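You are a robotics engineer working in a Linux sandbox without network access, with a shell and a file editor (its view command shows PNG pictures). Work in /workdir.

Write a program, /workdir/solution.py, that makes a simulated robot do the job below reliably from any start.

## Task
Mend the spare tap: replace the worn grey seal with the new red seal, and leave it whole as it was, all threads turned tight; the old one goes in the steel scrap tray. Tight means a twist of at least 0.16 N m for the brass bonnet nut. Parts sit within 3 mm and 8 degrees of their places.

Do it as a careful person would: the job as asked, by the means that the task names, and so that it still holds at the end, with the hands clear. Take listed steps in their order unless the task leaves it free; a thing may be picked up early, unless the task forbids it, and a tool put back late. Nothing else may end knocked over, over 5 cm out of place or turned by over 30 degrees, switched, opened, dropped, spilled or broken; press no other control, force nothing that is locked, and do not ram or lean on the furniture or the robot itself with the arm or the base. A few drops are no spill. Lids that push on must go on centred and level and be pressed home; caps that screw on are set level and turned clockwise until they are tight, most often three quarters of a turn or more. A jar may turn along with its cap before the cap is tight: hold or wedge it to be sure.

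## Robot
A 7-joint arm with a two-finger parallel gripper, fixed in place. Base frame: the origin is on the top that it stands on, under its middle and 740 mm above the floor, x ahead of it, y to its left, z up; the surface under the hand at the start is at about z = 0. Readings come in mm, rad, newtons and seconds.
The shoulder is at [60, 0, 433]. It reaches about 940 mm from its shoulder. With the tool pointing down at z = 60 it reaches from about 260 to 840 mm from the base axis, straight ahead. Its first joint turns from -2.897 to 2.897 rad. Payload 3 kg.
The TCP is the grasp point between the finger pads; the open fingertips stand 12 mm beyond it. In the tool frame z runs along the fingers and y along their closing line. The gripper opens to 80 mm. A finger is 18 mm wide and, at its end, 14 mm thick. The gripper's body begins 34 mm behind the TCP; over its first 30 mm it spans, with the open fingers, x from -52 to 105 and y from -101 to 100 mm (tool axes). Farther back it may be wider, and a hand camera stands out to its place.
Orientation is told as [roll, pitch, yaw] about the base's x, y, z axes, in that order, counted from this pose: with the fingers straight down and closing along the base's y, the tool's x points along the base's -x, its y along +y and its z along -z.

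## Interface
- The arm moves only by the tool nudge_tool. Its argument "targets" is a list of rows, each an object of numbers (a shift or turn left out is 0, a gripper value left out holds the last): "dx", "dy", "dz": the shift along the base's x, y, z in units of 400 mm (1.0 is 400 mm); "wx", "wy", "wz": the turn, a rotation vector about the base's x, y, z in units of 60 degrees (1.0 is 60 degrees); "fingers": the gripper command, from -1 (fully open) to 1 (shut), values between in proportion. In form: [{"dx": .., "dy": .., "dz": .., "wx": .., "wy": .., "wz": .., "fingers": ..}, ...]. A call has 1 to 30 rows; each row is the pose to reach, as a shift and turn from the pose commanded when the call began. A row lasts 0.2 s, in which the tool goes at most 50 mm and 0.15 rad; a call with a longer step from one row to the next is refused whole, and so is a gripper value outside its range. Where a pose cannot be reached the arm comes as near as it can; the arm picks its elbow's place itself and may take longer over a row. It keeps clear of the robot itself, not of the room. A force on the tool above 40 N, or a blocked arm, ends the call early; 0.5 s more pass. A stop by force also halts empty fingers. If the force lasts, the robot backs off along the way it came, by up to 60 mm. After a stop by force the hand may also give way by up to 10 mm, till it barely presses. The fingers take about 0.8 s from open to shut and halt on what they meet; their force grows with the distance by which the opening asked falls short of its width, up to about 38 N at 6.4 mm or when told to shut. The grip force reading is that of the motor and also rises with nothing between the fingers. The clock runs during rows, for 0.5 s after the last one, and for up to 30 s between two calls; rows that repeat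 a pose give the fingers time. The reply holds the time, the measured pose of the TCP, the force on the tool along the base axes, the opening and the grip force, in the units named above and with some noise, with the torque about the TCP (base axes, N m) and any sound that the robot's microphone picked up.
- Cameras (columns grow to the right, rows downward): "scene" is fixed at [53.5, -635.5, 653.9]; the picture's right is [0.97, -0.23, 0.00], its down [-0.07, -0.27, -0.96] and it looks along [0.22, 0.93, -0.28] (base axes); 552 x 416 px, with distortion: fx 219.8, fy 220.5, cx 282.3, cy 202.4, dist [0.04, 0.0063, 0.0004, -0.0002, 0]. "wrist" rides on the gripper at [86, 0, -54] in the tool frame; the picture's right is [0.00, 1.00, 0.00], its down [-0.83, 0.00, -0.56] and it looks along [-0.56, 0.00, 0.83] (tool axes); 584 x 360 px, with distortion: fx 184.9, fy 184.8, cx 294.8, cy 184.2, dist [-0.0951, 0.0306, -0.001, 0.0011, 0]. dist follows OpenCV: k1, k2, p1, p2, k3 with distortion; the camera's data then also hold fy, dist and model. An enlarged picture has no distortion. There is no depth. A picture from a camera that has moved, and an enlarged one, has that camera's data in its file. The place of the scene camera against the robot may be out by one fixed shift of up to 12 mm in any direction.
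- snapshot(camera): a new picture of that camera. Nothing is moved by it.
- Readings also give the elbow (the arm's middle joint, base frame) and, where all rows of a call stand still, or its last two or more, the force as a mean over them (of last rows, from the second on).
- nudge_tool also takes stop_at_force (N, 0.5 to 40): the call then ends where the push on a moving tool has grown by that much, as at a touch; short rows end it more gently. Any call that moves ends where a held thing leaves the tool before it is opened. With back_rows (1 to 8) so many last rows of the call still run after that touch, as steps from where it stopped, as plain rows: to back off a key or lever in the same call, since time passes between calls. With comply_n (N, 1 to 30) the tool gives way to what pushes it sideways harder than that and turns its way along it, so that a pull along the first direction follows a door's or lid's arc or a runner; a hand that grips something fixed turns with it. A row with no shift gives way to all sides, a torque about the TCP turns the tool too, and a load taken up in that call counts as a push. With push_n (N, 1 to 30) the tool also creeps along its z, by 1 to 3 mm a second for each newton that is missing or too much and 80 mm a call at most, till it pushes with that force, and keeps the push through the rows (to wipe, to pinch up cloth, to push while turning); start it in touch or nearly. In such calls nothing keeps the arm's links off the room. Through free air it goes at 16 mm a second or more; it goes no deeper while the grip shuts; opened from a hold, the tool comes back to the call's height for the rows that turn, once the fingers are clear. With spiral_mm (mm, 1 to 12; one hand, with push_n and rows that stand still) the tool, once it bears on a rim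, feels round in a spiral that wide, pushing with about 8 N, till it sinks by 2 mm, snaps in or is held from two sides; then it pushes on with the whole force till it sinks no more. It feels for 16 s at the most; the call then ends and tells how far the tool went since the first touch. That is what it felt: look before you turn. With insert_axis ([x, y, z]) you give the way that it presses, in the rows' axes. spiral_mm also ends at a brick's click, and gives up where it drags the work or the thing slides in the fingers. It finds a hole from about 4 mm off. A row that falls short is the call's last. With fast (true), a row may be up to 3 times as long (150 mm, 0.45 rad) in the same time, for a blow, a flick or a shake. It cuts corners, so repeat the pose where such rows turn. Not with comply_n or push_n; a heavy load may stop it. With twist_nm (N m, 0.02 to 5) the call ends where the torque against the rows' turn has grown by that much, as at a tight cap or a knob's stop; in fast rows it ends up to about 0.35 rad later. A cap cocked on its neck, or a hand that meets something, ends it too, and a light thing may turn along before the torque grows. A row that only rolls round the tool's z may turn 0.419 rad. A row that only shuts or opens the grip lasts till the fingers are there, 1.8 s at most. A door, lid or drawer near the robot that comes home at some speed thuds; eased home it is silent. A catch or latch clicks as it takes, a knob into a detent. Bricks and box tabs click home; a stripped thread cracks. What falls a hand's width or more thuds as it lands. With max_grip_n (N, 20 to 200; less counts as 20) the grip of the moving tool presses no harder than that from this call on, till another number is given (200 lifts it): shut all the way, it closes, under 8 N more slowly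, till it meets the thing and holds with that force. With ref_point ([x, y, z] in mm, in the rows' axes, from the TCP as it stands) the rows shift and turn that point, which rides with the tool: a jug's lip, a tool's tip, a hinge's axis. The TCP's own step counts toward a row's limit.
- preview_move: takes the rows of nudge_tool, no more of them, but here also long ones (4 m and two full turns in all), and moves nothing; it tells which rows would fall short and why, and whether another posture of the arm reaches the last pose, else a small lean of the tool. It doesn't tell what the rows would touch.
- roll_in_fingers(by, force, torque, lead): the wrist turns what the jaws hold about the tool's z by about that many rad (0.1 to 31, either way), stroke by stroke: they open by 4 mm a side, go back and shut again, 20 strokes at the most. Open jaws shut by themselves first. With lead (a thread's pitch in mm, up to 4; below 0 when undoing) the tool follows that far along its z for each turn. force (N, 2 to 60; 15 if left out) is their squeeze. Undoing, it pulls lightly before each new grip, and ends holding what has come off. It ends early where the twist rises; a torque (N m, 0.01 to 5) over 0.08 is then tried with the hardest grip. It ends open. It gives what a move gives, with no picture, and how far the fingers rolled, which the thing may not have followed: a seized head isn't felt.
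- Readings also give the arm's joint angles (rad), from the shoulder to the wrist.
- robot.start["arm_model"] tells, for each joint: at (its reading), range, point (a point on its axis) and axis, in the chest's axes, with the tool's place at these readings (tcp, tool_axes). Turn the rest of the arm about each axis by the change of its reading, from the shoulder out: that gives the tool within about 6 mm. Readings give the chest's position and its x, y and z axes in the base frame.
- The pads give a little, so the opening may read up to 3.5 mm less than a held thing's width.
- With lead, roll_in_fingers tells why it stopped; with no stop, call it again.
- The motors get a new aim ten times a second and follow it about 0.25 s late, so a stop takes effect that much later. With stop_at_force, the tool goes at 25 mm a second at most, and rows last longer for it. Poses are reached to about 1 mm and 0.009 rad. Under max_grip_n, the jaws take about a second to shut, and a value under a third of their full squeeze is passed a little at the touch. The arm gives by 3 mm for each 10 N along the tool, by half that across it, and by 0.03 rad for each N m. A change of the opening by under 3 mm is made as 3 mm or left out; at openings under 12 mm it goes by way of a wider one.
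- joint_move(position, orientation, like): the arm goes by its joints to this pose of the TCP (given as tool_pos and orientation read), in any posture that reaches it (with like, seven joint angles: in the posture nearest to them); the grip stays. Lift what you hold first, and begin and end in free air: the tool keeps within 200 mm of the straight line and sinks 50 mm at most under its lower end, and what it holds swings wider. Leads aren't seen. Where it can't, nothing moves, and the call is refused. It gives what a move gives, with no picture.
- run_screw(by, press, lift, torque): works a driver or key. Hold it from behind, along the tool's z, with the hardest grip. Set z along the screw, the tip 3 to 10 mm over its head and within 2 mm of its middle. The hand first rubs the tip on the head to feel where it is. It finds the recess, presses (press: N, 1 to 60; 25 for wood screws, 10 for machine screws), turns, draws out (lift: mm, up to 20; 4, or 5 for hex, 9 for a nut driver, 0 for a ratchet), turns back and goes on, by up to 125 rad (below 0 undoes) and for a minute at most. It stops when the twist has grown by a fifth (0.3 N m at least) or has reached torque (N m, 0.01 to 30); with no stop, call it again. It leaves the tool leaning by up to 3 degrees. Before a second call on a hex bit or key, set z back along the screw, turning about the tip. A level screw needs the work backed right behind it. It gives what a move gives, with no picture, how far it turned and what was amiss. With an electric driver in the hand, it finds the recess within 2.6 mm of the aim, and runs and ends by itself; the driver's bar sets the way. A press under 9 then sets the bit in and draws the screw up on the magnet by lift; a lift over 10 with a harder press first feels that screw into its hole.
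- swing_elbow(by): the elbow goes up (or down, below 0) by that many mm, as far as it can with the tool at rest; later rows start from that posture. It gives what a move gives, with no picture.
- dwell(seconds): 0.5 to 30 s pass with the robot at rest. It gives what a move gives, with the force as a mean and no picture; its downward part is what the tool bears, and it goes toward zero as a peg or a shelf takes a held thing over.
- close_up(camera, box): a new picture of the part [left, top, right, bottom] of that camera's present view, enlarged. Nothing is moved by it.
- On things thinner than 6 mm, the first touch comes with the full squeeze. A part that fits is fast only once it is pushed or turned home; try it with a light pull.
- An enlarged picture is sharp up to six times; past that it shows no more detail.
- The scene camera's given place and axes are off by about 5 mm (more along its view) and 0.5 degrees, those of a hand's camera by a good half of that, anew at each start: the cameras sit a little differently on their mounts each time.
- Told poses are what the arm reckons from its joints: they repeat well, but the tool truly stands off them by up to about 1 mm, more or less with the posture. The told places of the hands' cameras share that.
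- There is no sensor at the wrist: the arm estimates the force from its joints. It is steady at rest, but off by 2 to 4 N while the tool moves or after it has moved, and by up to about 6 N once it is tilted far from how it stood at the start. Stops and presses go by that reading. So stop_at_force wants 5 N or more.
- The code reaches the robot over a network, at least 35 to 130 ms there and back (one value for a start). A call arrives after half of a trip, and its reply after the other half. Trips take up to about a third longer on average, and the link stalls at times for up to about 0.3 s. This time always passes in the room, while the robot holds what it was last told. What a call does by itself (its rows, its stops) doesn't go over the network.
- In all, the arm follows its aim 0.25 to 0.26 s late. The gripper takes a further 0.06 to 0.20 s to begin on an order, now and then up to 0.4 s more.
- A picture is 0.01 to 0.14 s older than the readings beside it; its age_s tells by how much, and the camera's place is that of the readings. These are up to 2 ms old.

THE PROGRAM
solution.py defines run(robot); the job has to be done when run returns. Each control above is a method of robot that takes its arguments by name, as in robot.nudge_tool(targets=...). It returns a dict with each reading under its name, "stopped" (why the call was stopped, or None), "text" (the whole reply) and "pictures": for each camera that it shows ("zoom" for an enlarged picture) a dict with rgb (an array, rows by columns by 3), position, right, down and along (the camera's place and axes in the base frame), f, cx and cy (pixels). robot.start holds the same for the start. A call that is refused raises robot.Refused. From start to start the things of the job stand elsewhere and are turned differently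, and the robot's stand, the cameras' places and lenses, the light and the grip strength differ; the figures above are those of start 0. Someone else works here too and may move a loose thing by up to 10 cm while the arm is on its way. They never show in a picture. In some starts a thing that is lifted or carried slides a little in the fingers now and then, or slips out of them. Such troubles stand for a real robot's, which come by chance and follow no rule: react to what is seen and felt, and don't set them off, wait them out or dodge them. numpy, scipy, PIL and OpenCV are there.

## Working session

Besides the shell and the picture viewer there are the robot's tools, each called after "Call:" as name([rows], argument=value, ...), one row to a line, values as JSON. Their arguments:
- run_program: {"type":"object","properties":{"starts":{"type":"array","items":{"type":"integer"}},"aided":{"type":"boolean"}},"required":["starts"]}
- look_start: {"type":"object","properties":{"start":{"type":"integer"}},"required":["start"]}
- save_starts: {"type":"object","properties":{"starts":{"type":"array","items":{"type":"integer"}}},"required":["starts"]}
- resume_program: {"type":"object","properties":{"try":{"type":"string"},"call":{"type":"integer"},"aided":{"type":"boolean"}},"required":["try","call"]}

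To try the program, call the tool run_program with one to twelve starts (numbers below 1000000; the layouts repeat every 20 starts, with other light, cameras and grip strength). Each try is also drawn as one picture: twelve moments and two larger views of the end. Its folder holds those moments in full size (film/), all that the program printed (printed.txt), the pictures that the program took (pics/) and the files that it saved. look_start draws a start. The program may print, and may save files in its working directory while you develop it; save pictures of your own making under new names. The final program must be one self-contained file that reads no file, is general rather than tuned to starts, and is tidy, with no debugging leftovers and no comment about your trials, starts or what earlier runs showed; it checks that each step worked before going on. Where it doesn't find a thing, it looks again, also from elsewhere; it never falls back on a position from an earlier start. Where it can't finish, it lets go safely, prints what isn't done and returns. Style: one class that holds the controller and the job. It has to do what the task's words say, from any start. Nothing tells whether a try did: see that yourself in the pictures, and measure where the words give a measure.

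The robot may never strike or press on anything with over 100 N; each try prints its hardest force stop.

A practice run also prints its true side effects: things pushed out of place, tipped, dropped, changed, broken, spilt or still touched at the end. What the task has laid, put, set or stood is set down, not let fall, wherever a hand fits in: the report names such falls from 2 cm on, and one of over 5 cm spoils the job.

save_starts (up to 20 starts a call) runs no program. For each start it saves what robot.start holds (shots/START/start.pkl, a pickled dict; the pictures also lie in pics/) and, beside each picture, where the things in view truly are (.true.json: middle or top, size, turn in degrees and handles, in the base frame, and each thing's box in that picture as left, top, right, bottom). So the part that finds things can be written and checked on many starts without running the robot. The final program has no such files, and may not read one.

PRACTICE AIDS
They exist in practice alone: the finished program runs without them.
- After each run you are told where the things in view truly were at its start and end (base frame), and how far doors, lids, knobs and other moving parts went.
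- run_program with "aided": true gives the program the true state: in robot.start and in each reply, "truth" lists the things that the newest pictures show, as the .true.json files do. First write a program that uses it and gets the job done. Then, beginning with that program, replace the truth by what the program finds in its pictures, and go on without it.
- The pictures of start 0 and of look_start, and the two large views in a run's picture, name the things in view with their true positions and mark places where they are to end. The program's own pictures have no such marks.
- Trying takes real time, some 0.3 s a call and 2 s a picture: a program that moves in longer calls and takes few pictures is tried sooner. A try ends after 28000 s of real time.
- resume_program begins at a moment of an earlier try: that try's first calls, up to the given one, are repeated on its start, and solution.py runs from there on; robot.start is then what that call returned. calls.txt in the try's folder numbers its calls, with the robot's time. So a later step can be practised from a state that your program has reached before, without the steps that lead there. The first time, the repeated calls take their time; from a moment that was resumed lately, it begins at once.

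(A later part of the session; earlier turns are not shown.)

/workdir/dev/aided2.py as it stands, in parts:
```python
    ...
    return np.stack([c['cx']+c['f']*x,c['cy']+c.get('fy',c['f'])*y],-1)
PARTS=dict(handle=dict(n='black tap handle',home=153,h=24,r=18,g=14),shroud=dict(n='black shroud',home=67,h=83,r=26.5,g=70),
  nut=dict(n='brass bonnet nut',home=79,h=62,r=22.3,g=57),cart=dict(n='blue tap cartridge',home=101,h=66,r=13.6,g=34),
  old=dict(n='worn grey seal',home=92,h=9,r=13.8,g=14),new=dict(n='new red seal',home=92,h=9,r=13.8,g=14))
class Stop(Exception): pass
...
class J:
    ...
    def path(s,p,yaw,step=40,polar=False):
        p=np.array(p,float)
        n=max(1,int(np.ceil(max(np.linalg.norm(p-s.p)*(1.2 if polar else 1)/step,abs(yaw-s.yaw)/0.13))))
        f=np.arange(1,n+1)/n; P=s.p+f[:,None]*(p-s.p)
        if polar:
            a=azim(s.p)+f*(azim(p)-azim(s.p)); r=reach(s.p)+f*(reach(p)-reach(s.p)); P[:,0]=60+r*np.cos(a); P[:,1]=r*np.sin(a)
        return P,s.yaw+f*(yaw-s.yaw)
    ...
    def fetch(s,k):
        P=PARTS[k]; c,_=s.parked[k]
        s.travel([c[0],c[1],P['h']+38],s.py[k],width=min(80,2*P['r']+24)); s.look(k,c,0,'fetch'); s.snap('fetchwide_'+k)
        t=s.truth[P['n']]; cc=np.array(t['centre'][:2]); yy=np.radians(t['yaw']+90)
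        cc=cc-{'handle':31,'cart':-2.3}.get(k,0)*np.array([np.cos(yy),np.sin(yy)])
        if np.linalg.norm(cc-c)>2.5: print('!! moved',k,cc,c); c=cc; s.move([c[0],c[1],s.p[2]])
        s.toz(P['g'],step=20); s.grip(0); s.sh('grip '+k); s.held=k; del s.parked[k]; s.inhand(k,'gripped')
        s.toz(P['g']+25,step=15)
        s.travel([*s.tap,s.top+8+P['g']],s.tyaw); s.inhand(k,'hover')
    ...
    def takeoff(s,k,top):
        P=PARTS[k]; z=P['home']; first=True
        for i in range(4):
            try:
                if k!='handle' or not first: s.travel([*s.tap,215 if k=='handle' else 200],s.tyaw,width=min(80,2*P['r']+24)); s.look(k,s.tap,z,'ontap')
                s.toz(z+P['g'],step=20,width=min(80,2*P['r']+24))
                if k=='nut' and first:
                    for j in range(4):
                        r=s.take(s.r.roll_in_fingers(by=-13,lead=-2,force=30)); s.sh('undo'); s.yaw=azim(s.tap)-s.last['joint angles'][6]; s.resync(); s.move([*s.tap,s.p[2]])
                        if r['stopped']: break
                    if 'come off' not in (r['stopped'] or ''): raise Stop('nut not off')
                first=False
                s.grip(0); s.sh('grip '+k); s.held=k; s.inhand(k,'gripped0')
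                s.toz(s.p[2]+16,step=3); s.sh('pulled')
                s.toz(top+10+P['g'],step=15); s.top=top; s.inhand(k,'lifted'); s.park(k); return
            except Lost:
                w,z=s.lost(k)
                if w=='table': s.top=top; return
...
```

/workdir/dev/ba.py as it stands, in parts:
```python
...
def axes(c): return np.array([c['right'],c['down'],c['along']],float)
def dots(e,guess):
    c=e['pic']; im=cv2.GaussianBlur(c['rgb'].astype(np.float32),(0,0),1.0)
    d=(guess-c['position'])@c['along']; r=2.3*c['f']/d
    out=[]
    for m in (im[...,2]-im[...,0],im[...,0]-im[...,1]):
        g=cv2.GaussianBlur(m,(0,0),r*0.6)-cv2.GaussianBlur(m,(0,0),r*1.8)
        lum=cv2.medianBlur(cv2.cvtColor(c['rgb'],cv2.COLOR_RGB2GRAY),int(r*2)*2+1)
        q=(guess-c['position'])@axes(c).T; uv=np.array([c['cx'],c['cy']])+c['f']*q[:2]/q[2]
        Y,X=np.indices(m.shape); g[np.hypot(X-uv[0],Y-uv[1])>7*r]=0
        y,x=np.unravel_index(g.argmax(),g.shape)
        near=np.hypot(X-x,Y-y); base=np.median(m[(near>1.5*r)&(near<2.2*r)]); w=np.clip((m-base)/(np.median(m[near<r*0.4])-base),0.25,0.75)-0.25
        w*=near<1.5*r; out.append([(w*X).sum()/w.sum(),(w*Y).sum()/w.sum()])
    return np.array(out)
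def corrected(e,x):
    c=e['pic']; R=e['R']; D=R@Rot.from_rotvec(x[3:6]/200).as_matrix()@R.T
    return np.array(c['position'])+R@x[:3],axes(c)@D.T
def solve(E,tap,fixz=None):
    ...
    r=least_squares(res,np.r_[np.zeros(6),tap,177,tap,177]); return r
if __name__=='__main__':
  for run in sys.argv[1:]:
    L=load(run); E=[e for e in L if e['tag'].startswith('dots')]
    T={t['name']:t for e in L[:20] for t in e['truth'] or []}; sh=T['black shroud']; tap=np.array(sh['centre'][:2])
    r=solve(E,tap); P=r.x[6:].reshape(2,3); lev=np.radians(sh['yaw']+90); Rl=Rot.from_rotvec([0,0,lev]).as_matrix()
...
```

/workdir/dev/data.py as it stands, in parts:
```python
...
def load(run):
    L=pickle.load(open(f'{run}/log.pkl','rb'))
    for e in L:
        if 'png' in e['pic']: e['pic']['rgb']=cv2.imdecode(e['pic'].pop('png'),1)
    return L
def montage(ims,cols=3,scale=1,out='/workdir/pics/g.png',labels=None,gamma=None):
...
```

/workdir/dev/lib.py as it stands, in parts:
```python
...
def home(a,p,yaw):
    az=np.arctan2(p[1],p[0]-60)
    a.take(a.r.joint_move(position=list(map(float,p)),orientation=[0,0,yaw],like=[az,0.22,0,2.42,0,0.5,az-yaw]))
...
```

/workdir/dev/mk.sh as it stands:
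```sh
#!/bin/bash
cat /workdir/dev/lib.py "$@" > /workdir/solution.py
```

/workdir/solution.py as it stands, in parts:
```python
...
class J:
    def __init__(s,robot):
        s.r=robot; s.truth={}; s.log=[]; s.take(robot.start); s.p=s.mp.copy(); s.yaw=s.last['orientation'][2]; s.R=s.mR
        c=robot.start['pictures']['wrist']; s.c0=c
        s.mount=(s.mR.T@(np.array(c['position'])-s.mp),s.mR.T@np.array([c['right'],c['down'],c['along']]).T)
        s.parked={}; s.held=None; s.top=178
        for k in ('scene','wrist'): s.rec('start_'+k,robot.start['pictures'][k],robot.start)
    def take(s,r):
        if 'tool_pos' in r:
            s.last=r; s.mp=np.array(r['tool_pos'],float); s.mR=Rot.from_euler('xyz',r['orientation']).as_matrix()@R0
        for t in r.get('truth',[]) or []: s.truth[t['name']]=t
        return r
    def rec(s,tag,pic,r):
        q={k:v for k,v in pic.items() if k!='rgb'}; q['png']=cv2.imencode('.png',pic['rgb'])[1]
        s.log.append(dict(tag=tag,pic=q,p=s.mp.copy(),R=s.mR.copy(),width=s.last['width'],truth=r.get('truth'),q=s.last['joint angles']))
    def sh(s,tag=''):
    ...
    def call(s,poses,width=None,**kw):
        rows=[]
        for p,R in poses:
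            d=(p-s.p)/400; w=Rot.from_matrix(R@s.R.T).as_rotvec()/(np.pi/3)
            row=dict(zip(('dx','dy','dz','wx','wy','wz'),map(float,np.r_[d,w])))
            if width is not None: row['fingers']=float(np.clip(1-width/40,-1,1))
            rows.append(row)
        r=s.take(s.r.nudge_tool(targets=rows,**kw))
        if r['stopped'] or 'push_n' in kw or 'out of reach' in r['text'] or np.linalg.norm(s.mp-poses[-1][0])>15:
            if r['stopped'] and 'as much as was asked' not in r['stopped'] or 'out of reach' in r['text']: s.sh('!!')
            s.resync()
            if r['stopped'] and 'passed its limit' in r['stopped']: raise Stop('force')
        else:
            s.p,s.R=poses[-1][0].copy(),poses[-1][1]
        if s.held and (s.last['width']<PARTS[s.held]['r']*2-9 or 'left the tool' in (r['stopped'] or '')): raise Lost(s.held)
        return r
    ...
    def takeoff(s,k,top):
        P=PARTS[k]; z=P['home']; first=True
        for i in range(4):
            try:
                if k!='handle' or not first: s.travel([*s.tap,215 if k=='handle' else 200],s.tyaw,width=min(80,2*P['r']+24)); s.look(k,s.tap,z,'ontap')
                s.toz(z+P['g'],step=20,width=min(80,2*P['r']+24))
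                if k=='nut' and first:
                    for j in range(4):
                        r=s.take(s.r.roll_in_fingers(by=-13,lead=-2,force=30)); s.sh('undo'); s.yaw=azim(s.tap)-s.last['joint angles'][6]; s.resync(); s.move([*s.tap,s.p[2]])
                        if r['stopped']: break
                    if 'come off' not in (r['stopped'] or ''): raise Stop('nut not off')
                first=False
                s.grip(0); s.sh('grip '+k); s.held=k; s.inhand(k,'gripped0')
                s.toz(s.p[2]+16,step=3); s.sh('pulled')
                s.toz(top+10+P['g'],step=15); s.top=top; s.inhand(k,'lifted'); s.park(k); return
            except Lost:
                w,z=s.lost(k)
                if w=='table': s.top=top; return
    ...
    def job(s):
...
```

```bash
cd /workdir && cat > dev/fit.py <<'E'
import sys; sys.path.insert(0,'/workdir/dev')
from data import *
import ba
from types import SimpleNamespace as NS
from scipy.spatial import ConvexHull
from scipy.spatial.transform import Rotation as Rot
from scipy.ndimage import gaussian_filter1d
np.set_printoptions(suppress=True,linewidth=200,precision=2)
R0=np.diag([-1.,1.,-1.])
def frame(p=(0,0,0),yaw=0.,pitch=0.):
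    T=np.eye(4); T[:3,:3]=Rot.from_euler('ZY',[yaw,pitch]).as_matrix(); T[:3,3]=p; return T
def apply(T,P): return np.asarray(P)@T[:3,:3].T+T[:3,3]
inv=np.linalg.inv
def piece(colour,pts):
    pts=np.asarray(pts,float); return NS(colour=colour,points=pts,planes=np.unique(ConvexHull(pts).equations.round(6),axis=0))
def turned(colour,*prof):
    a=np.linspace(0,2*np.pi,48,endpoint=False)
    return piece(colour,np.vstack([np.c_[r*np.cos(a),r*np.sin(a),np.full(48,z)] for r,z in prof]))
def box(colour,x,y,z): return piece(colour,[(a,b,c) for a in x for b in y for c in z])
def project(v,P):
    q=(np.asarray(P,float)-v.eye)@v.axes.T; z=np.maximum(q[...,2],1.)
    x,y=q[...,0]/z,q[...,1]/z
    if v.dist is not None:
        k1,k2,p1,p2,k3=v.dist; r2=np.minimum(x*x+y*y,9); f=1+r2*(k1+r2*(k2+r2*k3))
        x,y=x*f+2*p1*x*y+p2*(r2+2*x*x),y*f+p1*(r2+2*y*y)+2*p2*x*y
    return np.stack([x,y],-1)*v.f+v.c
def mkview(e,cal):
    c=e['pic']; p,A=ba.corrected(e,cal) if 'scene' not in e['tag'] else (np.array(c['position']),ba.axes(c))
    H=np.eye(4); H[:3,:3]=e['R']@R0; H[:3,3]=e['p']
    return NS(rgb=c['rgb'],eye=p,axes=A,f=np.array([c['f'],c.get('fy',c['f'])]),c=np.array([c['cx'],c['cy']]),dist=c.get('dist'),hand=H,width=e['width'],tag=e['tag'])
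def likeness(rgb,colour):
    r,g,b=cv2.split(cv2.GaussianBlur(rgb.astype(np.float32),(0,0),1.0)); s=r+g+b+30
    if colour in('black','grey'): return -0.4*np.log(np.maximum(np.maximum(r,g),b)+20)
    return {'brass':(r+g-2*b)/s*0.7,'blue':(b-r)/s,'white':(r-b)/s,'red':(r-g)/s}[colour]
def outline(pieces,T,v,others=(),step=7):
    eye=apply(inv(T),v.eye); out=[]
    for pc in pieces:
        uv=project(v,apply(T,pc.points)); h=ConvexHull(uv).vertices; h=np.r_[h,h[0]]
        seg=np.diff(uv[h],axis=0); ln=np.linalg.norm(seg,axis=1); cum=np.r_[0,np.cumsum(ln)]
        s=np.arange(step/2,cum[-1],max(step,cum[-1]/250)); i=np.searchsorted(cum,s)-1; f=((s-cum[i])/ln[i])[:,None]
        P=pc.points[h[i]]*(1-f)+pc.points[h[i+1]]*f; n=seg[i][:,::-1]*[1,-1]/ln[i,None]
        keep=np.ones(len(P),bool); backed=np.zeros(len(P),bool)
        for o in list(pieces)+list(others):
            if o is pc: continue
            den=(P-eye)@o.planes[:,:3].T; t=(0.6-o.planes[:,3]-o.planes[:,:3]@eye)/np.where(abs(den)<1e-9,1e-9,den)
            t0=np.where(den<0,t,-9).max(1); t1=np.where(den>=0,t,9).min(1); hit=t0<t1
            keep&=~(hit&((t0<1)|(o.colour==pc.colour))); backed|=hit
        if pc.colour=='white': keep&=backed
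        out.append((pc.colour,P[keep],n[keep]))
    return out
def edges(pieces,T,v,reach,others=()):
    if not hasattr(v,'maps'): v.maps={}
    PP,NN,UU,WW=[],[],[],[]; t=np.arange(-reach-3,reach+4,dtype=np.float32); h,w=v.rgb.shape[:2]
    for colour,P,n in outline(pieces,T,v,others):
        uv=project(v,apply(T,P)); ok=((uv>4)&(uv<[w-5,h-5])).all(1); P,n,uv=P[ok],n[ok],uv[ok]
        if not len(P): continue
        if colour not in v.maps: v.maps[colour]=likeness(v.rgb,colour)
        g=(uv[:,None]+n[:,None]*t[:,None]).astype(np.float32)
        prof=cv2.remap(v.maps[colour],g[...,0],g[...,1],cv2.INTER_LINEAR,borderMode=cv2.BORDER_REPLICATE)
        d=-gaussian_filter1d(prof,1.3,axis=1,order=1); sc=np.minimum(d,0.04+0.1*d)*np.exp(-0.5*(t/reach)**2); i=sc[:,1:-1].argmax(1)+1; k=np.arange(len(i))
        a,b,c=d[k,i-1],d[k,i],d[k,i+1]; off=t[i]+np.clip(0.5*(a-c)/np.minimum(a-2*b+c,-1e-9),-1,1)
        PP.append(P); NN.append(n); UU.append(uv+n*off[:,None]); WW.append(np.clip(b/0.01-0.5,0,1))
    return [np.concatenate(x) for x in (PP,NN,UU,WW)]
def twist(x,pivot):
    T=np.eye(4); T[:3,:3]=Rot.from_rotvec(x[3:]/30).as_matrix(); T[:3,3]=x[:3]+pivot-T[:3,:3]@pivot; return T
def fit(pieces,T,v,free,base=np.eye(4),others=(),reaches=(5,3,2,1.2,0.8,0.8),pivot=None):
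    B=base[:3,:3]
    for mm in reaches:
        centre=apply(T,pieces[0].points.mean(0)) if pivot is None else pivot
        scale=v.f[0]/((centre-v.eye)@v.axes[2]); reach=max(2,int(mm*scale))
        oth=[piece(o.colour,apply(inv(T),o.points)) for o in others]
        P,n,U,W=edges(pieces,T,v,reach,oth); X=apply(T,P)
        def motion(x):
            y=np.zeros(6); y[list(free)]=x; return twist(np.r_[B@y[:3],B@y[3:]],centre)
        r=((U-project(v,X))*n).sum(1)/scale
        J=np.stack([((project(v,apply(motion(e*0.1),X))-project(v,X))*n).sum(1)/scale/0.1 for e in np.eye(len(free))],1)
        x=np.zeros(len(free))
        for s in (1,0.6,0.4,0.3,0.25):
            w=W/(1+((r-J@x)/(s*mm))**2)**2
            x=np.linalg.solve((J.T*w)@J+0.05*np.eye(len(free)),(J.T*w)@r)
        T=motion(x)@T
    res=r-J@x
    return T,NS(good=float(np.mean((abs(res)<0.5)*(W>0.3))),res=res,U=U,W=W,P=P,n=n)
def draw(pieces,T,v,info=None,others=()):
    im=np.clip(255*(v.rgb/255.)**0.7,0,255).astype(np.uint8).copy()
    oth=[piece(o.colour,apply(inv(T),o.points)) for o in others]
    for c,P,n in outline(pieces,T,v,oth,step=5):
        for u in project(v,apply(T,P)):
            if 0<=u[0]<im.shape[1]-1 and 0<=u[1]<im.shape[0]-1: im[int(u[1]+.5),int(u[0]+.5)]=(0,255,0)
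    return im
def fingers(v):
    w=v.width/2
    return [piece('black',apply(v.hand,[(x,s*y,z) for x in(-9,9) for y,z in((w,-12.5),(w+14,-12.5),(w,14),(w+22,14))])) for s in(-1,1)]
SHAPES=dict(
 handle=[turned('black',(18,0),(18,21),(17.2,23),(15,24)),box('black',(10,80),(-6,6),(15,22))],
 shroud=[turned('black',(26.5,0),(26.5,76),(24,81),(20,83))],
 nut=[turned('brass',(21.5,0),(22,2),(22,58),(20.5,62))],
 cart=[turned('blue',(13.5,0),(13.5,34.5),(12,36)),turned('blue',(8.5,35),(8.5,40)),box('brass',(-4.5,4.5),(-4.5,4.5),(40,66)),box('white',(-18,-13),(-1.5,1.5),(1,24))],
 new=[turned('red',(13.75,0),(13.75,9))],old=[turned('grey',(13.75,0),(13.75,9))])
NAMES=dict(handle='black tap handle',shroud='black shroud',nut='brass bonnet nut',cart='blue tap cartridge',old='worn grey seal',new='new red seal')
HT=dict(handle=24,shroud=83,nut=62,cart=66,old=9,new=9)
def truepose(e,k):
    for t in e['truth'] or []:
        if t['name']==NAMES[k]:
            yaw=np.radians(t['yaw']+90); c=np.array(t['centre'],float)-frame(yaw=yaw)[:3,:3]@[{'handle':31,'cart':-2.3}.get(k,0),0,HT[k]/2]
            if k=='handle': c[2]+=31*np.sin(np.radians(t['tilt']))
            return frame(c,yaw),t
    return None,None
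def calibrated(run):
    L=load(run); E=[e for e in L if e['tag'].startswith('dots')]
    T={t['name']:t for e in L[:20] for t in e['truth'] or []}; tap=np.array(T['black shroud']['centre'][:2])
    r=ba.solve(E,tap,177.3); return L,r.x
if __name__=='__main__':
    import re
    pat=sys.argv[1]; ims=[]; lab=[]
    for run in sys.argv[2:]:
        L,cal=calibrated(run)
        for e in L:
            if not re.fullmatch(pat,e['tag']): continue
            st,k=e['tag'].split('_'); T0,t=truepose(e,k); v=mkview(e,cal)
            held=st in('gripped','gripped0','lifted','hover','prepark')
            if held: T,i=fit(SHAPES[k],T0,v,(0,1,2,4)+((5,) if k in('handle','cart') else ()),v.hand,fingers(v))
            else:
                if T0[2,3]<2: T0[2,3]=0
                T,i=fit(SHAPES[k],T0,v,(0,1,2)+((5,) if k in('handle','cart') else ()),v.hand,fingers(v))
            D=inv(v.hand)@T; D0=inv(v.hand)@T0
            print(run[-3:],f"{e['tag']:16s}",'rel',D[:3,3],'err',D[:3,3]-D0[:3,3],'rot',np.degrees(Rot.from_matrix(D[:3,:3]@D0[:3,:3].T).as_rotvec()),'good',round(i.good,2),'mean res',i.res[abs(i.res)<0.8].mean().round(2))
            ims.append(draw(SHAPES[k],T,v,i,fingers(v))); lab.append(e['tag'])
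    montage(ims,3,1,labels=lab)
E
python3 dev/fit.py '(fetch_.*|parked_old|hover_cart|lifted_handle|hover_shroud)' runs/015_start104
```

```text
104 lifted_handle    rel [  1.87  -0.49 -14.69] err [ 1.31 -0.98 -0.23] rot [ 0.    0.35 -0.05] good 1.0 mean res 0.0
104 parked_old       rel [  1.26   3.15 -65.92] err [ 0.63 -0.17 -0.33] rot [0. 0. 0.] good 0.97 mean res 0.01
104 fetch_new        rel [  1.2    0.27 -56.05] err [ 1.56 -0.23 -0.65] rot [0. 0. 0.] good 0.99 mean res 0.02
104 fetch_cart       rel [  1.47  -0.94 -93.8 ] err [ 0.4  0.1 -0.9] rot [ 0.    0.   -3.12] good 0.86 mean res 0.02
104 hover_cart       rel [ -1.66  -0.82 -32.9 ] err [-1.72  0.   -1.4 ] rot [0.09 8.09 0.87] good 0.87 mean res 0.01
104 fetch_nut        rel [ -0.59  -0.47 -93.01] err [-1.12  0.04  3.39] rot [0. 0. 0.] good 0.75 mean res -0.01
104 fetch_shroud     rel [   1.77   -1.11 -122.49] err [ 2.12 -0.04 -1.59] rot [0. 0. 0.] good 0.95 mean res 0.01
104 hover_shroud     rel [  2.29  -0.52 -71.  ] err [ 1.28 -0.49 -1.2 ] rot [-0.   -0.56  0.  ] good 1.0 mean res 0.02
104 fetch_handle     rel [  2.17  -4.43 -53.99] err [ 1.34 -0.61 -0.79] rot [ 0.  -0.  -0.4] good 1.0 mean res 0.03
```

View /workdir/pics/g.png

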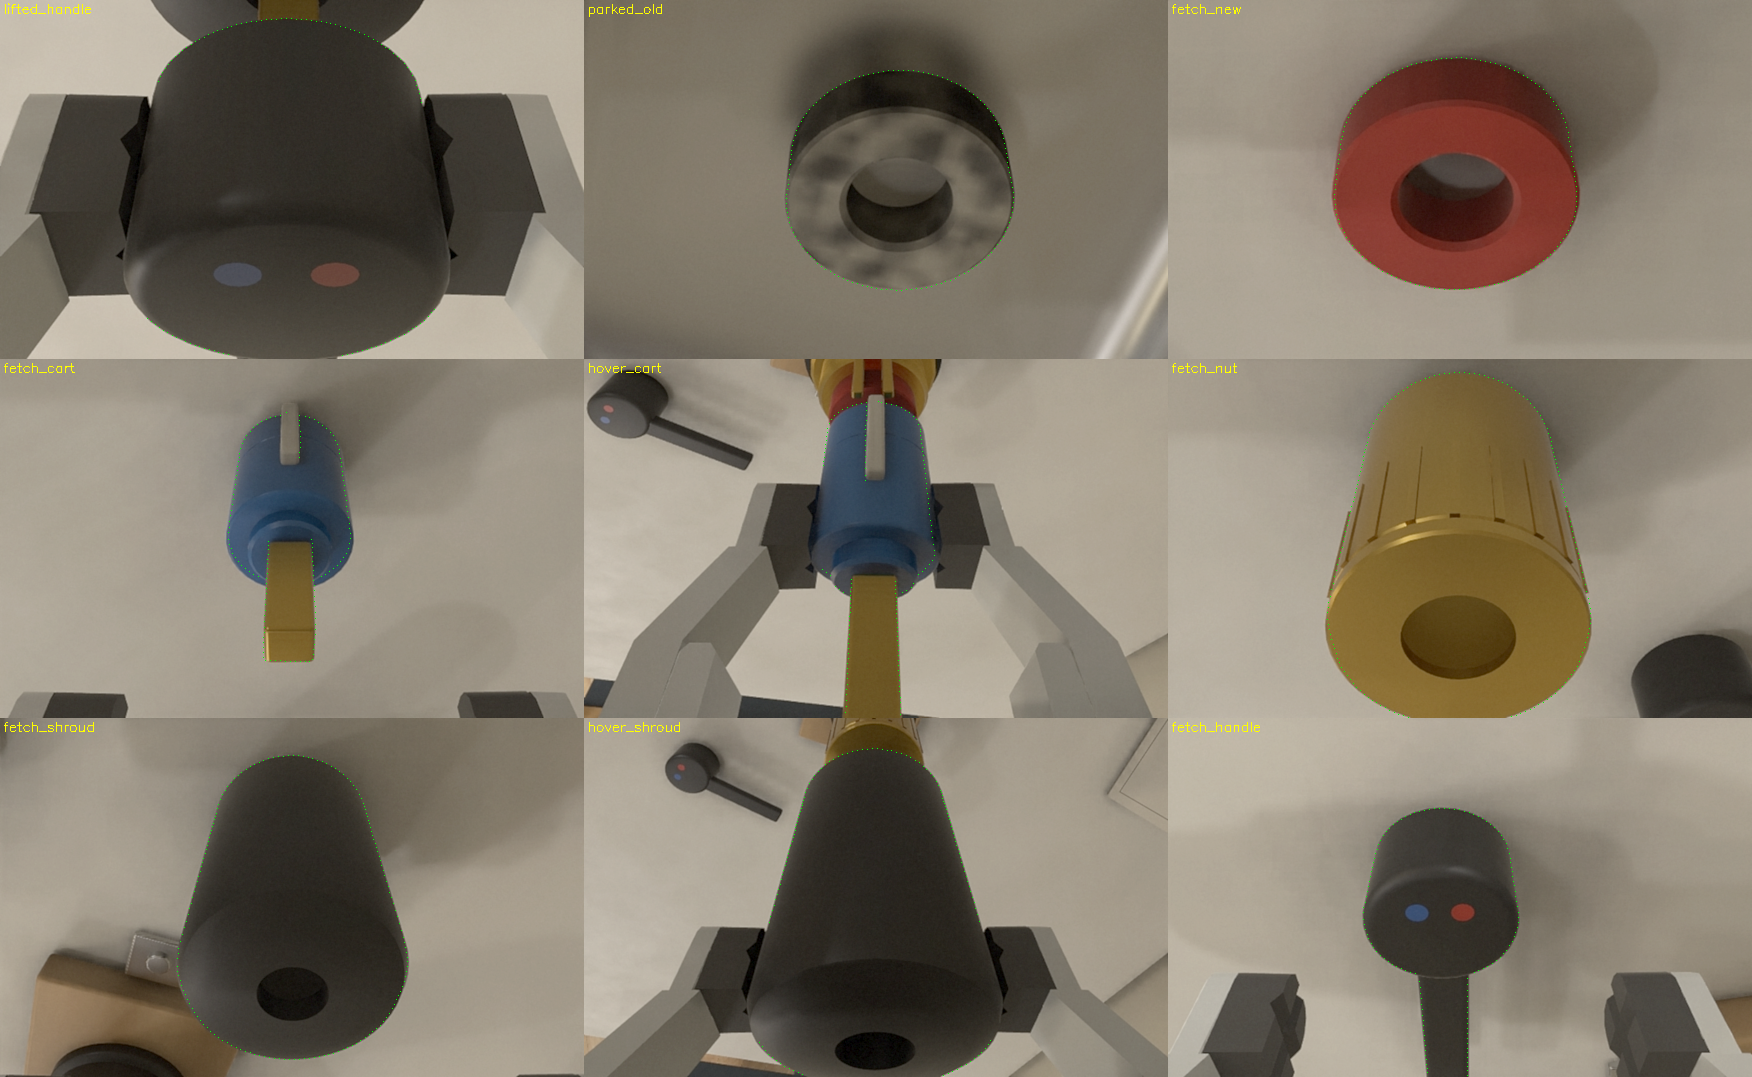

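```bash
cd /workdir && cat > dev/dims.py <<'E'
import sys; sys.path.insert(0,'/workdir/dev')
from fit import *
MODELS=dict(
 nut=(lambda d:[turned('brass',(d[0],0),(d[0],d[1]),(d[2],d[3])),turned('brass',(d[4],d[5]),(d[4],d[6]))],[21,60.5,20,62,22.2,28,57]),
 cart=(lambda d:[turned('blue',(d[0],0),(d[0],d[1]),(d[2],d[3])),turned('blue',(d[4],35),(d[4],d[5])),box('brass',(-d[6],d[6]),(-d[6],d[6]),(d[5],d[7])),box('white',(-d[8],-13),(-d[9],d[9]),(d[10],d[11]))],[13.4,34.5,12,36,8.8,42,4.3,66,18,1.7,1,24]),
 shroud=(lambda d:[turned('black',(d[0],0),(d[0],d[1]),(d[2],d[3]),(d[4],d[5]))],[26.5,76,24,81,20,83]),
 handle=(lambda d:[turned('black',(d[0],0),(d[0],d[1]),(d[2],23),(d[3],24)),box('black',(10,d[4]),(-d[5],d[5]),(d[6],d[7]))],[18,21,17.2,15,80,6,15,22]),
 new=(lambda d:[turned('red',(d[0]-d[1],0),(d[0],d[1]),(d[0],d[2]-d[1]),(d[0]-d[1],d[2]))],[13.75,.3,9]))
if __name__=='__main__':
  k=sys.argv[1]; mk,d=MODELS[k]; d=np.array(d,float); V=[]
  for run in sys.argv[2:]:
    L,cal=calibrated(run)
    for e in L:
        if not e['tag'].endswith('_'+k): continue
        st=e['tag'].split('_')[0]; T0,t=truepose(e,k)
        if st.startswith(('lost','fetchwide')) or T0 is None or t['tilt']>1: continue
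        if k=='new' and st!='fetch': continue
        v=mkview(e,cal); V.append((v,T0,st,run[-3:]))
  free=(0,1,2)+((5,) if k in('handle','cart') else ())
  from scipy.optimize import least_squares
  Ts=[fit(mk(d),T0,v,free,v.hand,fingers(v))[0] for v,T0,_,_ in V]; d0=d.copy()
  for it in range(5):
    obs=[]
    for (v,_,_,_),T in zip(V,Ts):
        oth=[piece(o.colour,apply(inv(T),o.points)) for o in fingers(v)]
        sc=v.f[0]/((T[:3,3]-v.eye)@v.axes[2]); o=[]
        for j,pc in enumerate(mk(d)):
            try: P,n,U,W=edges([pc],T,v,max(3,int(1.2*sc)),oth+[q for i,q in enumerate(mk(d)) if i!=j]); o.append((n,U,W))
            except ValueError: o.append(None)
        obs.append((o,sc))
    nf=len(free)
    def poses(x):
        out=[]
        for i,((v,_,_,_),T) in enumerate(zip(V,Ts)):
            y=np.zeros(6); y[list(free)]=x[len(d)+i*nf:len(d)+(i+1)*nf]; out.append(twist(y,T[:3,3])@T)
        return out
    def res(x):
        S=mk(x[:len(d)]); R=[]; PT=poses(x)
        for (v,T0,_,_),T,(o,sc) in zip(V,PT,obs):
            for pc,q in zip(S,o):
                if q is None: continue
                n,U,W=q; uv=project(v,apply(T,pc.points)); R.append(((U*n).sum(1)-(n@uv.T).max(1))/sc*W)
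        R.append((x[:len(d)]-d0)*0.2); R.append([0.6*(T[2,3]-T0[2,3]) for T,(v,T0,_,_) in zip(PT,V)])
        return np.concatenate(R)
    r=least_squares(res,np.r_[d,np.zeros(nf*len(V))],loss='cauchy',f_scale=0.25,diff_step=None,max_nfev=8,x_scale=1.0)
    Ts=poses(r.x); d=r.x[:len(d)]
  print(k,d,'median |res|',np.median(abs(r.fun)).round(3))
  for (v,T0,st,run),T in zip(V,Ts): print('  ',run,st,((inv(v.hand)@T)[:3,3]-(inv(v.hand)@T0)[:3,3]),np.degrees(Rot.from_matrix(T[:3,:3]@T0[:3,:3].T).as_rotvec()[2]).round(1))
E
(timeout 500 python3 dev/dims.py nut runs/015_start10[1-4] > /tmp/a.txt; timeout 300 python3 dev/dims.py new runs/015_start10[34] >> /tmp/a.txt) & timeout 550 python3 dev/dims.py cart runs/015_start10[34]; wait; cat /tmp/a.txt
```

```text
cart [13.65 35.54 12.   36.    7.77 40.57  4.35 65.15 21.08  2.2   1.   23.9 ] median |res| 0.089
   103 ontap [-2.28 -1.44  1.  ] -0.7
   103 gripped0 [-2.36 -1.65 -0.17] -0.7
   103 lifted [-2.81 -1.72 -0.28] -0.9
   103 prepark [ 0.55 -1.34 -3.02] -1.0
   103 parked [-1.19 -0.77  0.01] -0.6
   103 fetch [-1.69 -0.81 -0.18] -0.7
   103 gripped [-0.19 -1.32 -1.63] -0.5
   103 hover [-1.33 -1.52 -1.72] -0.2
   103 home [-2.84 -2.11  0.83] -0.2
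   104 ontap [-0.65 -0.05  1.15] -0.4
   104 gripped0 [ 0.8  -0.35 -0.36] -0.6
   104 lifted [ 0.9  -0.23 -0.25] -0.6
   104 prepark [ 0.98 -0.12 -0.63] -0.7
   104 parked [ 0.03 -0.07  0.29] -0.4
   104 fetch [0.13 0.19 0.24] -0.4
   104 gripped [ 0.95 -0.09 -0.31] -1.2
   104 home [-0.64  0.36  1.59] -0.1
nut [21.92 62.3  20.   62.   22.85 54.13 40.75] median |res| 0.097
   101 ontap [-2.28 -0.22  2.69] 0.0
   101 gripped0 [ 0.54 -0.46 -0.75] 0.0
   101 lifted [ 1.09 -0.73 -1.12] 0.0
   102 ontap [-3.63 -2.04  3.65] 0.0
   102 gripped0 [-1.37  2.33 -9.79] 0.0
   102 lifted [-1.4   2.46  1.08] 0.0
   103 ontap [-4.94 -1.72  3.28] 0.0
   103 gripped0 [-1.81  1.23 -0.02] 0.0
   103 lifted [-2.18  0.78  0.85] 0.0
   103 prepark [-1.79 -1.49 -0.44] 0.0
   103 parked [-2.03 -1.98 -0.  ] 0.0
   103 fetch [-2.24 -1.82 -0.09] 0.0
   103 gripped [-2.58 -1.62 -0.22] 0.0
   103 hover [-2.35 -1.6  -0.62] 0.0
   104 ontap [-2.75 -0.32  3.32] 0.0
   104 gripped0 [-1.12  1.27 -0.22] 0.0
   104 lifted [-1.72  1.12  0.36] 0.0
   104 prepark [ 0.73  0.08 -0.12] 0.0
   104 parked [ 0.77 -0.43  0.24] 0.0
   104 fetch [ 0.57 -0.14  0.25] 0.0
   104 gripped [ 0.74 -0.21  0.14] 0.0
   104 hover [ 0.28  0.07 -0.21] 0.0
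   104 home [-2.85 -0.45  3.39] 0.0
new [13.85  0.39  8.92] median |res| 0.018
   103 fetch [-4.05  1.69  0.16] 0.0
   104 fetch [ 0.86 -0.22 -0.17] 0.0
```

```bash
cd /workdir && python3 - <<'E'
import sys; sys.path.insert(0,'dev')
from fit import *
# orthophotos at z=0 and z=100 for the plate; side views of the tap
ims=[]
for run in ('runs/015_start102','runs/015_start103','runs/015_start104','runs/015_start101'):
    L,cal=calibrated(run)
    for tag in ('survey0','survey2'):
        e=[e for e in L if e['tag']==tag][0]; v=mkview(e,cal)
        X,Y=np.meshgrid(np.arange(-300,300,1.5),np.arange(300,-300,-1.5)); P=np.dstack([X,Y,X*0+100]); uv=project(v,P).astype(np.float32)
        im=cv2.remap(v.rgb,uv[...,0],uv[...,1],cv2.INTER_LINEAR); im=(255*(im/255.)**0.6).astype(np.uint8)
        for g in range(0,400,67): im[int(g/67*66.67)]=im[int(g/67*66.67)]//2+[0,100,0]; im[:,int(g/67*66.67)]=im[:,int(g/67*66.67)]//2+[0,100,0]
        ims.append(im)
montage(ims,4)
E
```

```text
(no output)
```

View /workdir/pics/g.png

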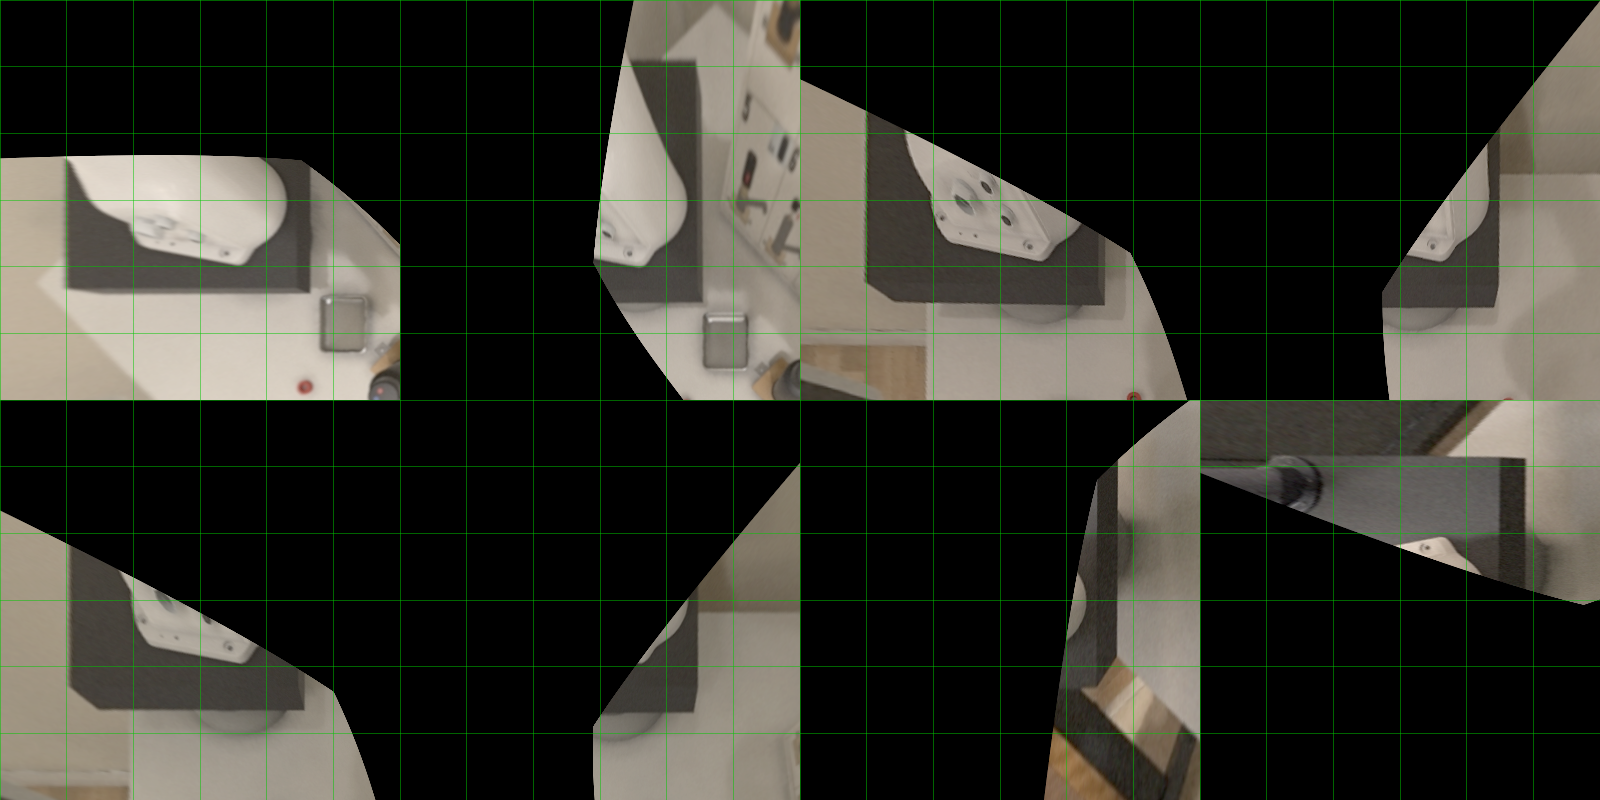

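```bash
cd /workdir && cat > dev/main.py <<'E'
"""Mend the spare tap: strip it, change the seal and build it up again.

Lengths are in mm and angles in rad. Poses are 4 x 4 frames in the base frame.
The hand's frame lies at the TCP, with z up the fingers, y along their closing
line and x pointing away from the wrist camera. A part's frame lies in the
middle of its underside, with x along the spout once the part is on the tap.
"""

from types import SimpleNamespace

import cv2
import numpy as np
from numpy.linalg import inv, norm
from scipy.ndimage import gaussian_filter1d
from scipy.optimize import least_squares
from scipy.spatial import ConvexHull
from scipy.spatial.transform import Rotation


def frame(position=(0, 0, 0), yaw=0.0, pitch=0.0):
    pose = np.eye(4)
    pose[:3, :3] = Rotation.from_euler("ZY", [yaw, pitch]).as_matrix()
    pose[:3, 3] = position
    return pose


def twisted(pose, shift=(0, 0, 0), turn=(0, 0, 0), pivot=None):
    """The pose turned by a rotation vector about a point, then shifted."""
    pivot = pose[:3, 3] if pivot is None else pivot
    motion = np.eye(4)
    motion[:3, :3] = Rotation.from_rotvec(turn).as_matrix()
    motion[:3, 3] = shift + pivot - motion[:3, :3] @ pivot
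    return motion @ pose


def raised(pose, height):
    return frame((0, 0, height)) @ pose


def apply(pose, points):
    return np.asarray(points, float) @ pose[:3, :3].T + pose[:3, 3]


def turn_between(first, second):
    return Rotation.from_matrix(second[:3, :3] @ first[:3, :3].T).as_rotvec()


def yaw_of(pose):
    return np.arctan2(pose[1, 0] - pose[0, 1], pose[0, 0] + pose[1, 1])


def tilt_of(pose):
    return np.arccos(np.clip(pose[2, 2], -1, 1))


def wrap(angle):
    return (angle + np.pi) % (2 * np.pi) - np.pi


def circle(radius, z, count=48):
    angles = np.linspace(0, 2 * np.pi, count, endpoint=False)
    return np.c_[radius * np.cos(angles), radius * np.sin(angles), np.full(count, z)]


def lattice(xs, ys, zs):
    return np.stack(np.meshgrid(xs, ys, zs, indexing="ij"), -1).reshape(-1, 3).astype(float)


def solid(colour, points):
    """A convex piece of one colour, given by its corners."""
    planes = np.unique(ConvexHull(points).equations.round(6), axis=0)
    return SimpleNamespace(colour=colour, points=np.asarray(points, float), planes=planes)


def lathed(colour, *profile):
    return solid(colour, np.vstack([circle(radius, z) for radius, z in profile]))


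def block(colour, xs, ys, zs):
    return solid(colour, lattice(xs, ys, zs))


def part(seat, grasp, pieces, keyed=False, opening=None, squeeze=0):
    """seat: height of its underside on the tap; grasp: height of the TCP over that."""
    radius = pieces[0].points[:, 0].max()
    return SimpleNamespace(
        seat=seat, grasp=grasp, pieces=pieces, keyed=keyed, squeeze=squeeze, radius=radius,
        opening=opening or 2 * radius + 22, height=max(p.points[:, 2].max() for p in pieces))


SEAL_PROFILE = (13.4, 0), (13.8, 0.4), (13.8, 8.6), (13.4, 9)
PARTS = {
    "handle": part(153, 14, [
        lathed("black", (18, 0), (18, 21), (17.2, 23), (15, 24)),
        block("black", (10, 80), (-6, 6), (15, 22))], keyed=True),
    "shroud": part(67, 70, [lathed("black", (26.5, 0), (26.5, 76), (24, 81), (20, 83))]),
    "nut": part(79, 56, [lathed("brass", (21.9, 0), (21.9, 61.5), (21.2, 62.3))]),
    "cartridge": part(101, 34, [
        lathed("blue", (13.6, 0), (13.6, 35), (12.5, 36)),
        lathed("blue", (8.5, 35), (8.5, 41)),
        block("brass", (-4.4, 4.4), (-4.4, 4.4), (41, 65.5)),
        block("white", (-18, -13), (-2, 2), (1, 24))], keyed=True),
    "old seal": part(92, 13, [lathed("grey", *SEAL_PROFILE)], opening=36),
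    "new seal": part(92, 13, [lathed("red", *SEAL_PROFILE)], opening=37, squeeze=25.5),
}
TAP_BODY = [
    lathed("black", (26.5, 22), (26.5, 67)),
    solid("black", [(x, y, z + dz) for x, z in ((20, 48), (132, 116)) for y in (-10, 10)
                    for dz in (-12, 12)]),
    lathed("brass", (22.5, 67), (22.5, 79)),
    lathed("brass", (18.5, 79), (18.5, 92)),
    lathed("brass", (5.5, 92), (5.5, 111)),
    block("brass", (-18, -14.3), (-5, 5), (92, 110)),
]
DOTS = np.array([[-4, -5, 177.5], [-4, 5, 177.5]])
FINGERTIP = 12.5
TIGHT = 0.4
TOOL_AXES = np.diag([-1.0, 1.0, -1.0])
SHOULDER = np.array([60.0, 0.0, 433.0])
WRIST_MIDDLE = -0.785


class TapRepair:
    """The controller and the job.

    A LookupError means that a part is not where it was thought to be, and leads
    to a search and another attempt. A RuntimeError ends the job.
    """

    def __init__(self, robot):
        self.robot = robot
        self.read(robot.start)
        self.aim = self.hand.copy()
        self.mount_error = np.zeros(6)
        wrist = self.view(robot.start["pictures"]["wrist"])
        self.lens = SimpleNamespace(**vars(wrist))
        self.lens.eye = apply(inv(self.hand), wrist.eye)
        self.lens.axes = wrist.axes @ self.hand[:3, :3]
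        self.tap = self.tray = self.leaflet = self.heading = None
        self.places = {}
        self.held = self.grip = None
        self.nut_undone = False

    # ------------------------------------------------------------------ moving

    def read(self, reply):
        self.reply = reply
        self.stopped = reply.get("stopped") or ""
        self.hand = np.eye(4)
        self.hand[:3, :3] = Rotation.from_euler("xyz", reply["orientation"]).as_matrix() @ TOOL_AXES
        self.hand[:3, 3] = reply["tool_pos"]
        return reply

    def moved(self, reply, goal):
        """Takes in the reply to a move and keeps track of the commanded pose."""
        self.read(reply)
        self.aim = self.hand.copy()
        if goal is not None and not self.stopped:
            kept = abs(goal[:3, 3] - self.hand[:3, 3]) < 1.3
            self.aim[:3, 3] = np.where(kept, goal[:3, 3], self.hand[:3, 3])
            if norm(turn_between(goal, self.hand)) < 0.02:
                self.aim[:3, :3] = goal[:3, :3]
        if self.held and ("left the tool" in self.stopped
                          or reply["width"] < 2 * PARTS[self.held].radius - 6):
            raise LookupError(f"the {self.held} slipped")

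    def nudge(self, poses, opening=None, **options):
        rows = []
        for pose in poses:
            step = np.r_[(pose[:3, 3] - self.aim[:3, 3]) / 400, turn_between(self.aim, pose) * 3 / np.pi]
            rows.append(dict(zip(("dx", "dy", "dz", "wx", "wy", "wz"), step.tolist())))
            if opening is not None:
                rows[-1]["fingers"] = float(np.clip(1 - opening / 40, -1, 1))
        self.moved(self.robot.nudge_tool(targets=rows, **options), poses[-1])

    def slide(self, goal, step=30, turn=None, **options):
        """Goes straight to a pose; False if something stopped the hand on the way."""
        shift = goal[:3, 3] - self.aim[:3, 3]
        turn = turn_between(self.aim, goal) if turn is None else turn
        count = int(max(norm(shift) / step, norm(turn) / 0.1)) + 1
        poses = [twisted(self.aim, shift * k / count, turn * k / count) for k in range(1, count + 1)]
        for first in range(0, count, 25):
            self.nudge(poses[first:first + 25], **options)
            if self.stopped or norm(self.hand[:3, 3] - poses[first:first + 25][-1][:3, 3]) > 15:
                return False
        return True

    def go(self, goal, **options):
        """Goes straight to a pose through free air."""
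        for _ in range(2):
            if not self.slide(goal, **options):
                raise RuntimeError("the hand was held up on its way")
            if norm(self.aim[:3, 3] - goal[:3, 3]) < 0.1:
                return

    def rise(self, height):
        self.go(raised(self.aim, height), step=15)

    def fingers(self, opening):
        self.nudge([self.aim], opening)

    def lower(self, goal, beyond=3.0):
        """Comes down on a pose at which contact is expected, and stops at the touch."""
        if self.aim[2, 3] > goal[2, 3] + 3:
            if not self.slide(raised(goal, 2.5), step=2.5, stop_at_force=8):
                return
        self.slide(raised(goal, -beyond), step=0.6, stop_at_force=6)

    def press(self, force, rows=8, **options):
        self.nudge([self.aim] * rows, push_n=force, **options)

    def roll(self, by, **options):
        self.moved(self.robot.roll_in_fingers(by=by, lead=float(np.copysign(2, by)), force=30, **options), None)
        return self.stopped

    def turn_back(self):
        """Brings the hand over the tap back to its working heading, the way round that the wrist can go."""
        goal = self.upright([*self.tap[:2, 3], self.hand[2, 3]], self.heading)
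        way = self.reply["joint angles"][6] - self.posture(goal)[6]
        way += wrap(self.heading - yaw_of(self.aim) - way)
        self.slide(goal, turn=np.array([0, 0, way]))
        self.go(goal)

    @staticmethod
    def bearing(position):
        """Azimuth and distance from the arm's first axis."""
        x, y = np.asarray(position)[:2] - SHOULDER[:2]
        return np.arctan2(y, x), np.hypot(x, y)

    def wrist_swing(self, position, heading):
        """How far the last joint stands from the middle of its range."""
        return wrap(self.bearing(position)[0] - heading - WRIST_MIDDLE)

    def posture(self, hand):
        """Joint angles for a pose with the whole arm in one upright plane, or None."""
        upper_arm, forearm, hand_length, hand_offset = 326.6, 392.8, 207.0, 88.0
        azimuth, distance = self.bearing(hand[:3, 3])
        lean = np.arctan2(hand[0, 2] * np.cos(azimuth) + hand[1, 2] * np.sin(azimuth), hand[2, 2])
        out = distance + hand_length * np.sin(lean) - hand_offset * np.cos(lean)
        up = hand[2, 3] - SHOULDER[2] + hand_length * np.cos(lean) + hand_offset * np.sin(lean)
        span = np.hypot(out, up)
        if not 225 < span < 708:
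            return None
        elbow = np.pi + 0.467 - np.arccos((upper_arm**2 + forearm**2 - span**2) / (2 * upper_arm * forearm))
        shoulder = np.arctan2(out, up) - 0.255 - np.arccos(
            (upper_arm**2 + span**2 - forearm**2) / (2 * upper_arm * span))
        wrist = np.pi - shoulder - elbow + lean
        if wrist < -0.52 or abs(shoulder) > 1.68:
            return None
        swing = self.wrist_swing(hand[:3, 3], yaw_of(hand))
        return [azimuth, shoulder, 0.0, elbow, 0.0, wrist, WRIST_MIDDLE + swing]

    def upright(self, position, heading):
        """The pose nearest to fingers down that the arm can take at a place."""
        azimuth = self.bearing(position)[0]
        across = np.array([-np.sin(azimuth), np.cos(azimuth), 0])
        for lean in sorted(np.arange(-8, 15) * 0.05, key=abs):
            hand = twisted(frame(position, heading), turn=across * lean)
            if self.posture(hand):
                return hand
        raise RuntimeError("a place is out of the arm's reach")

    def jump(self, goal):
        """Goes to a nearby pose by the joints, which keeps the elbow up."""
        angles = Rotation.from_matrix(goal[:3, :3] @ TOOL_AXES).as_euler("xyz")
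        try:
            self.moved(self.robot.joint_move(
                position=goal[:3, 3].tolist(), orientation=angles.tolist(),
                like=[float(angle) for angle in self.posture(goal)]), goal)
        except self.robot.Refused:
            self.moved(self.robot.swing_elbow(by=300), None)
            way = self.reply["joint angles"][6] - self.posture(goal)[6]
            way += wrap(yaw_of(goal) - yaw_of(self.aim) - way)
            self.slide(goal, turn=np.array([0, 0, way]))
            self.go(goal)
        if self.stopped:
            raise RuntimeError("the arm was held up on its way")

    def travel(self, goal, opening=None):
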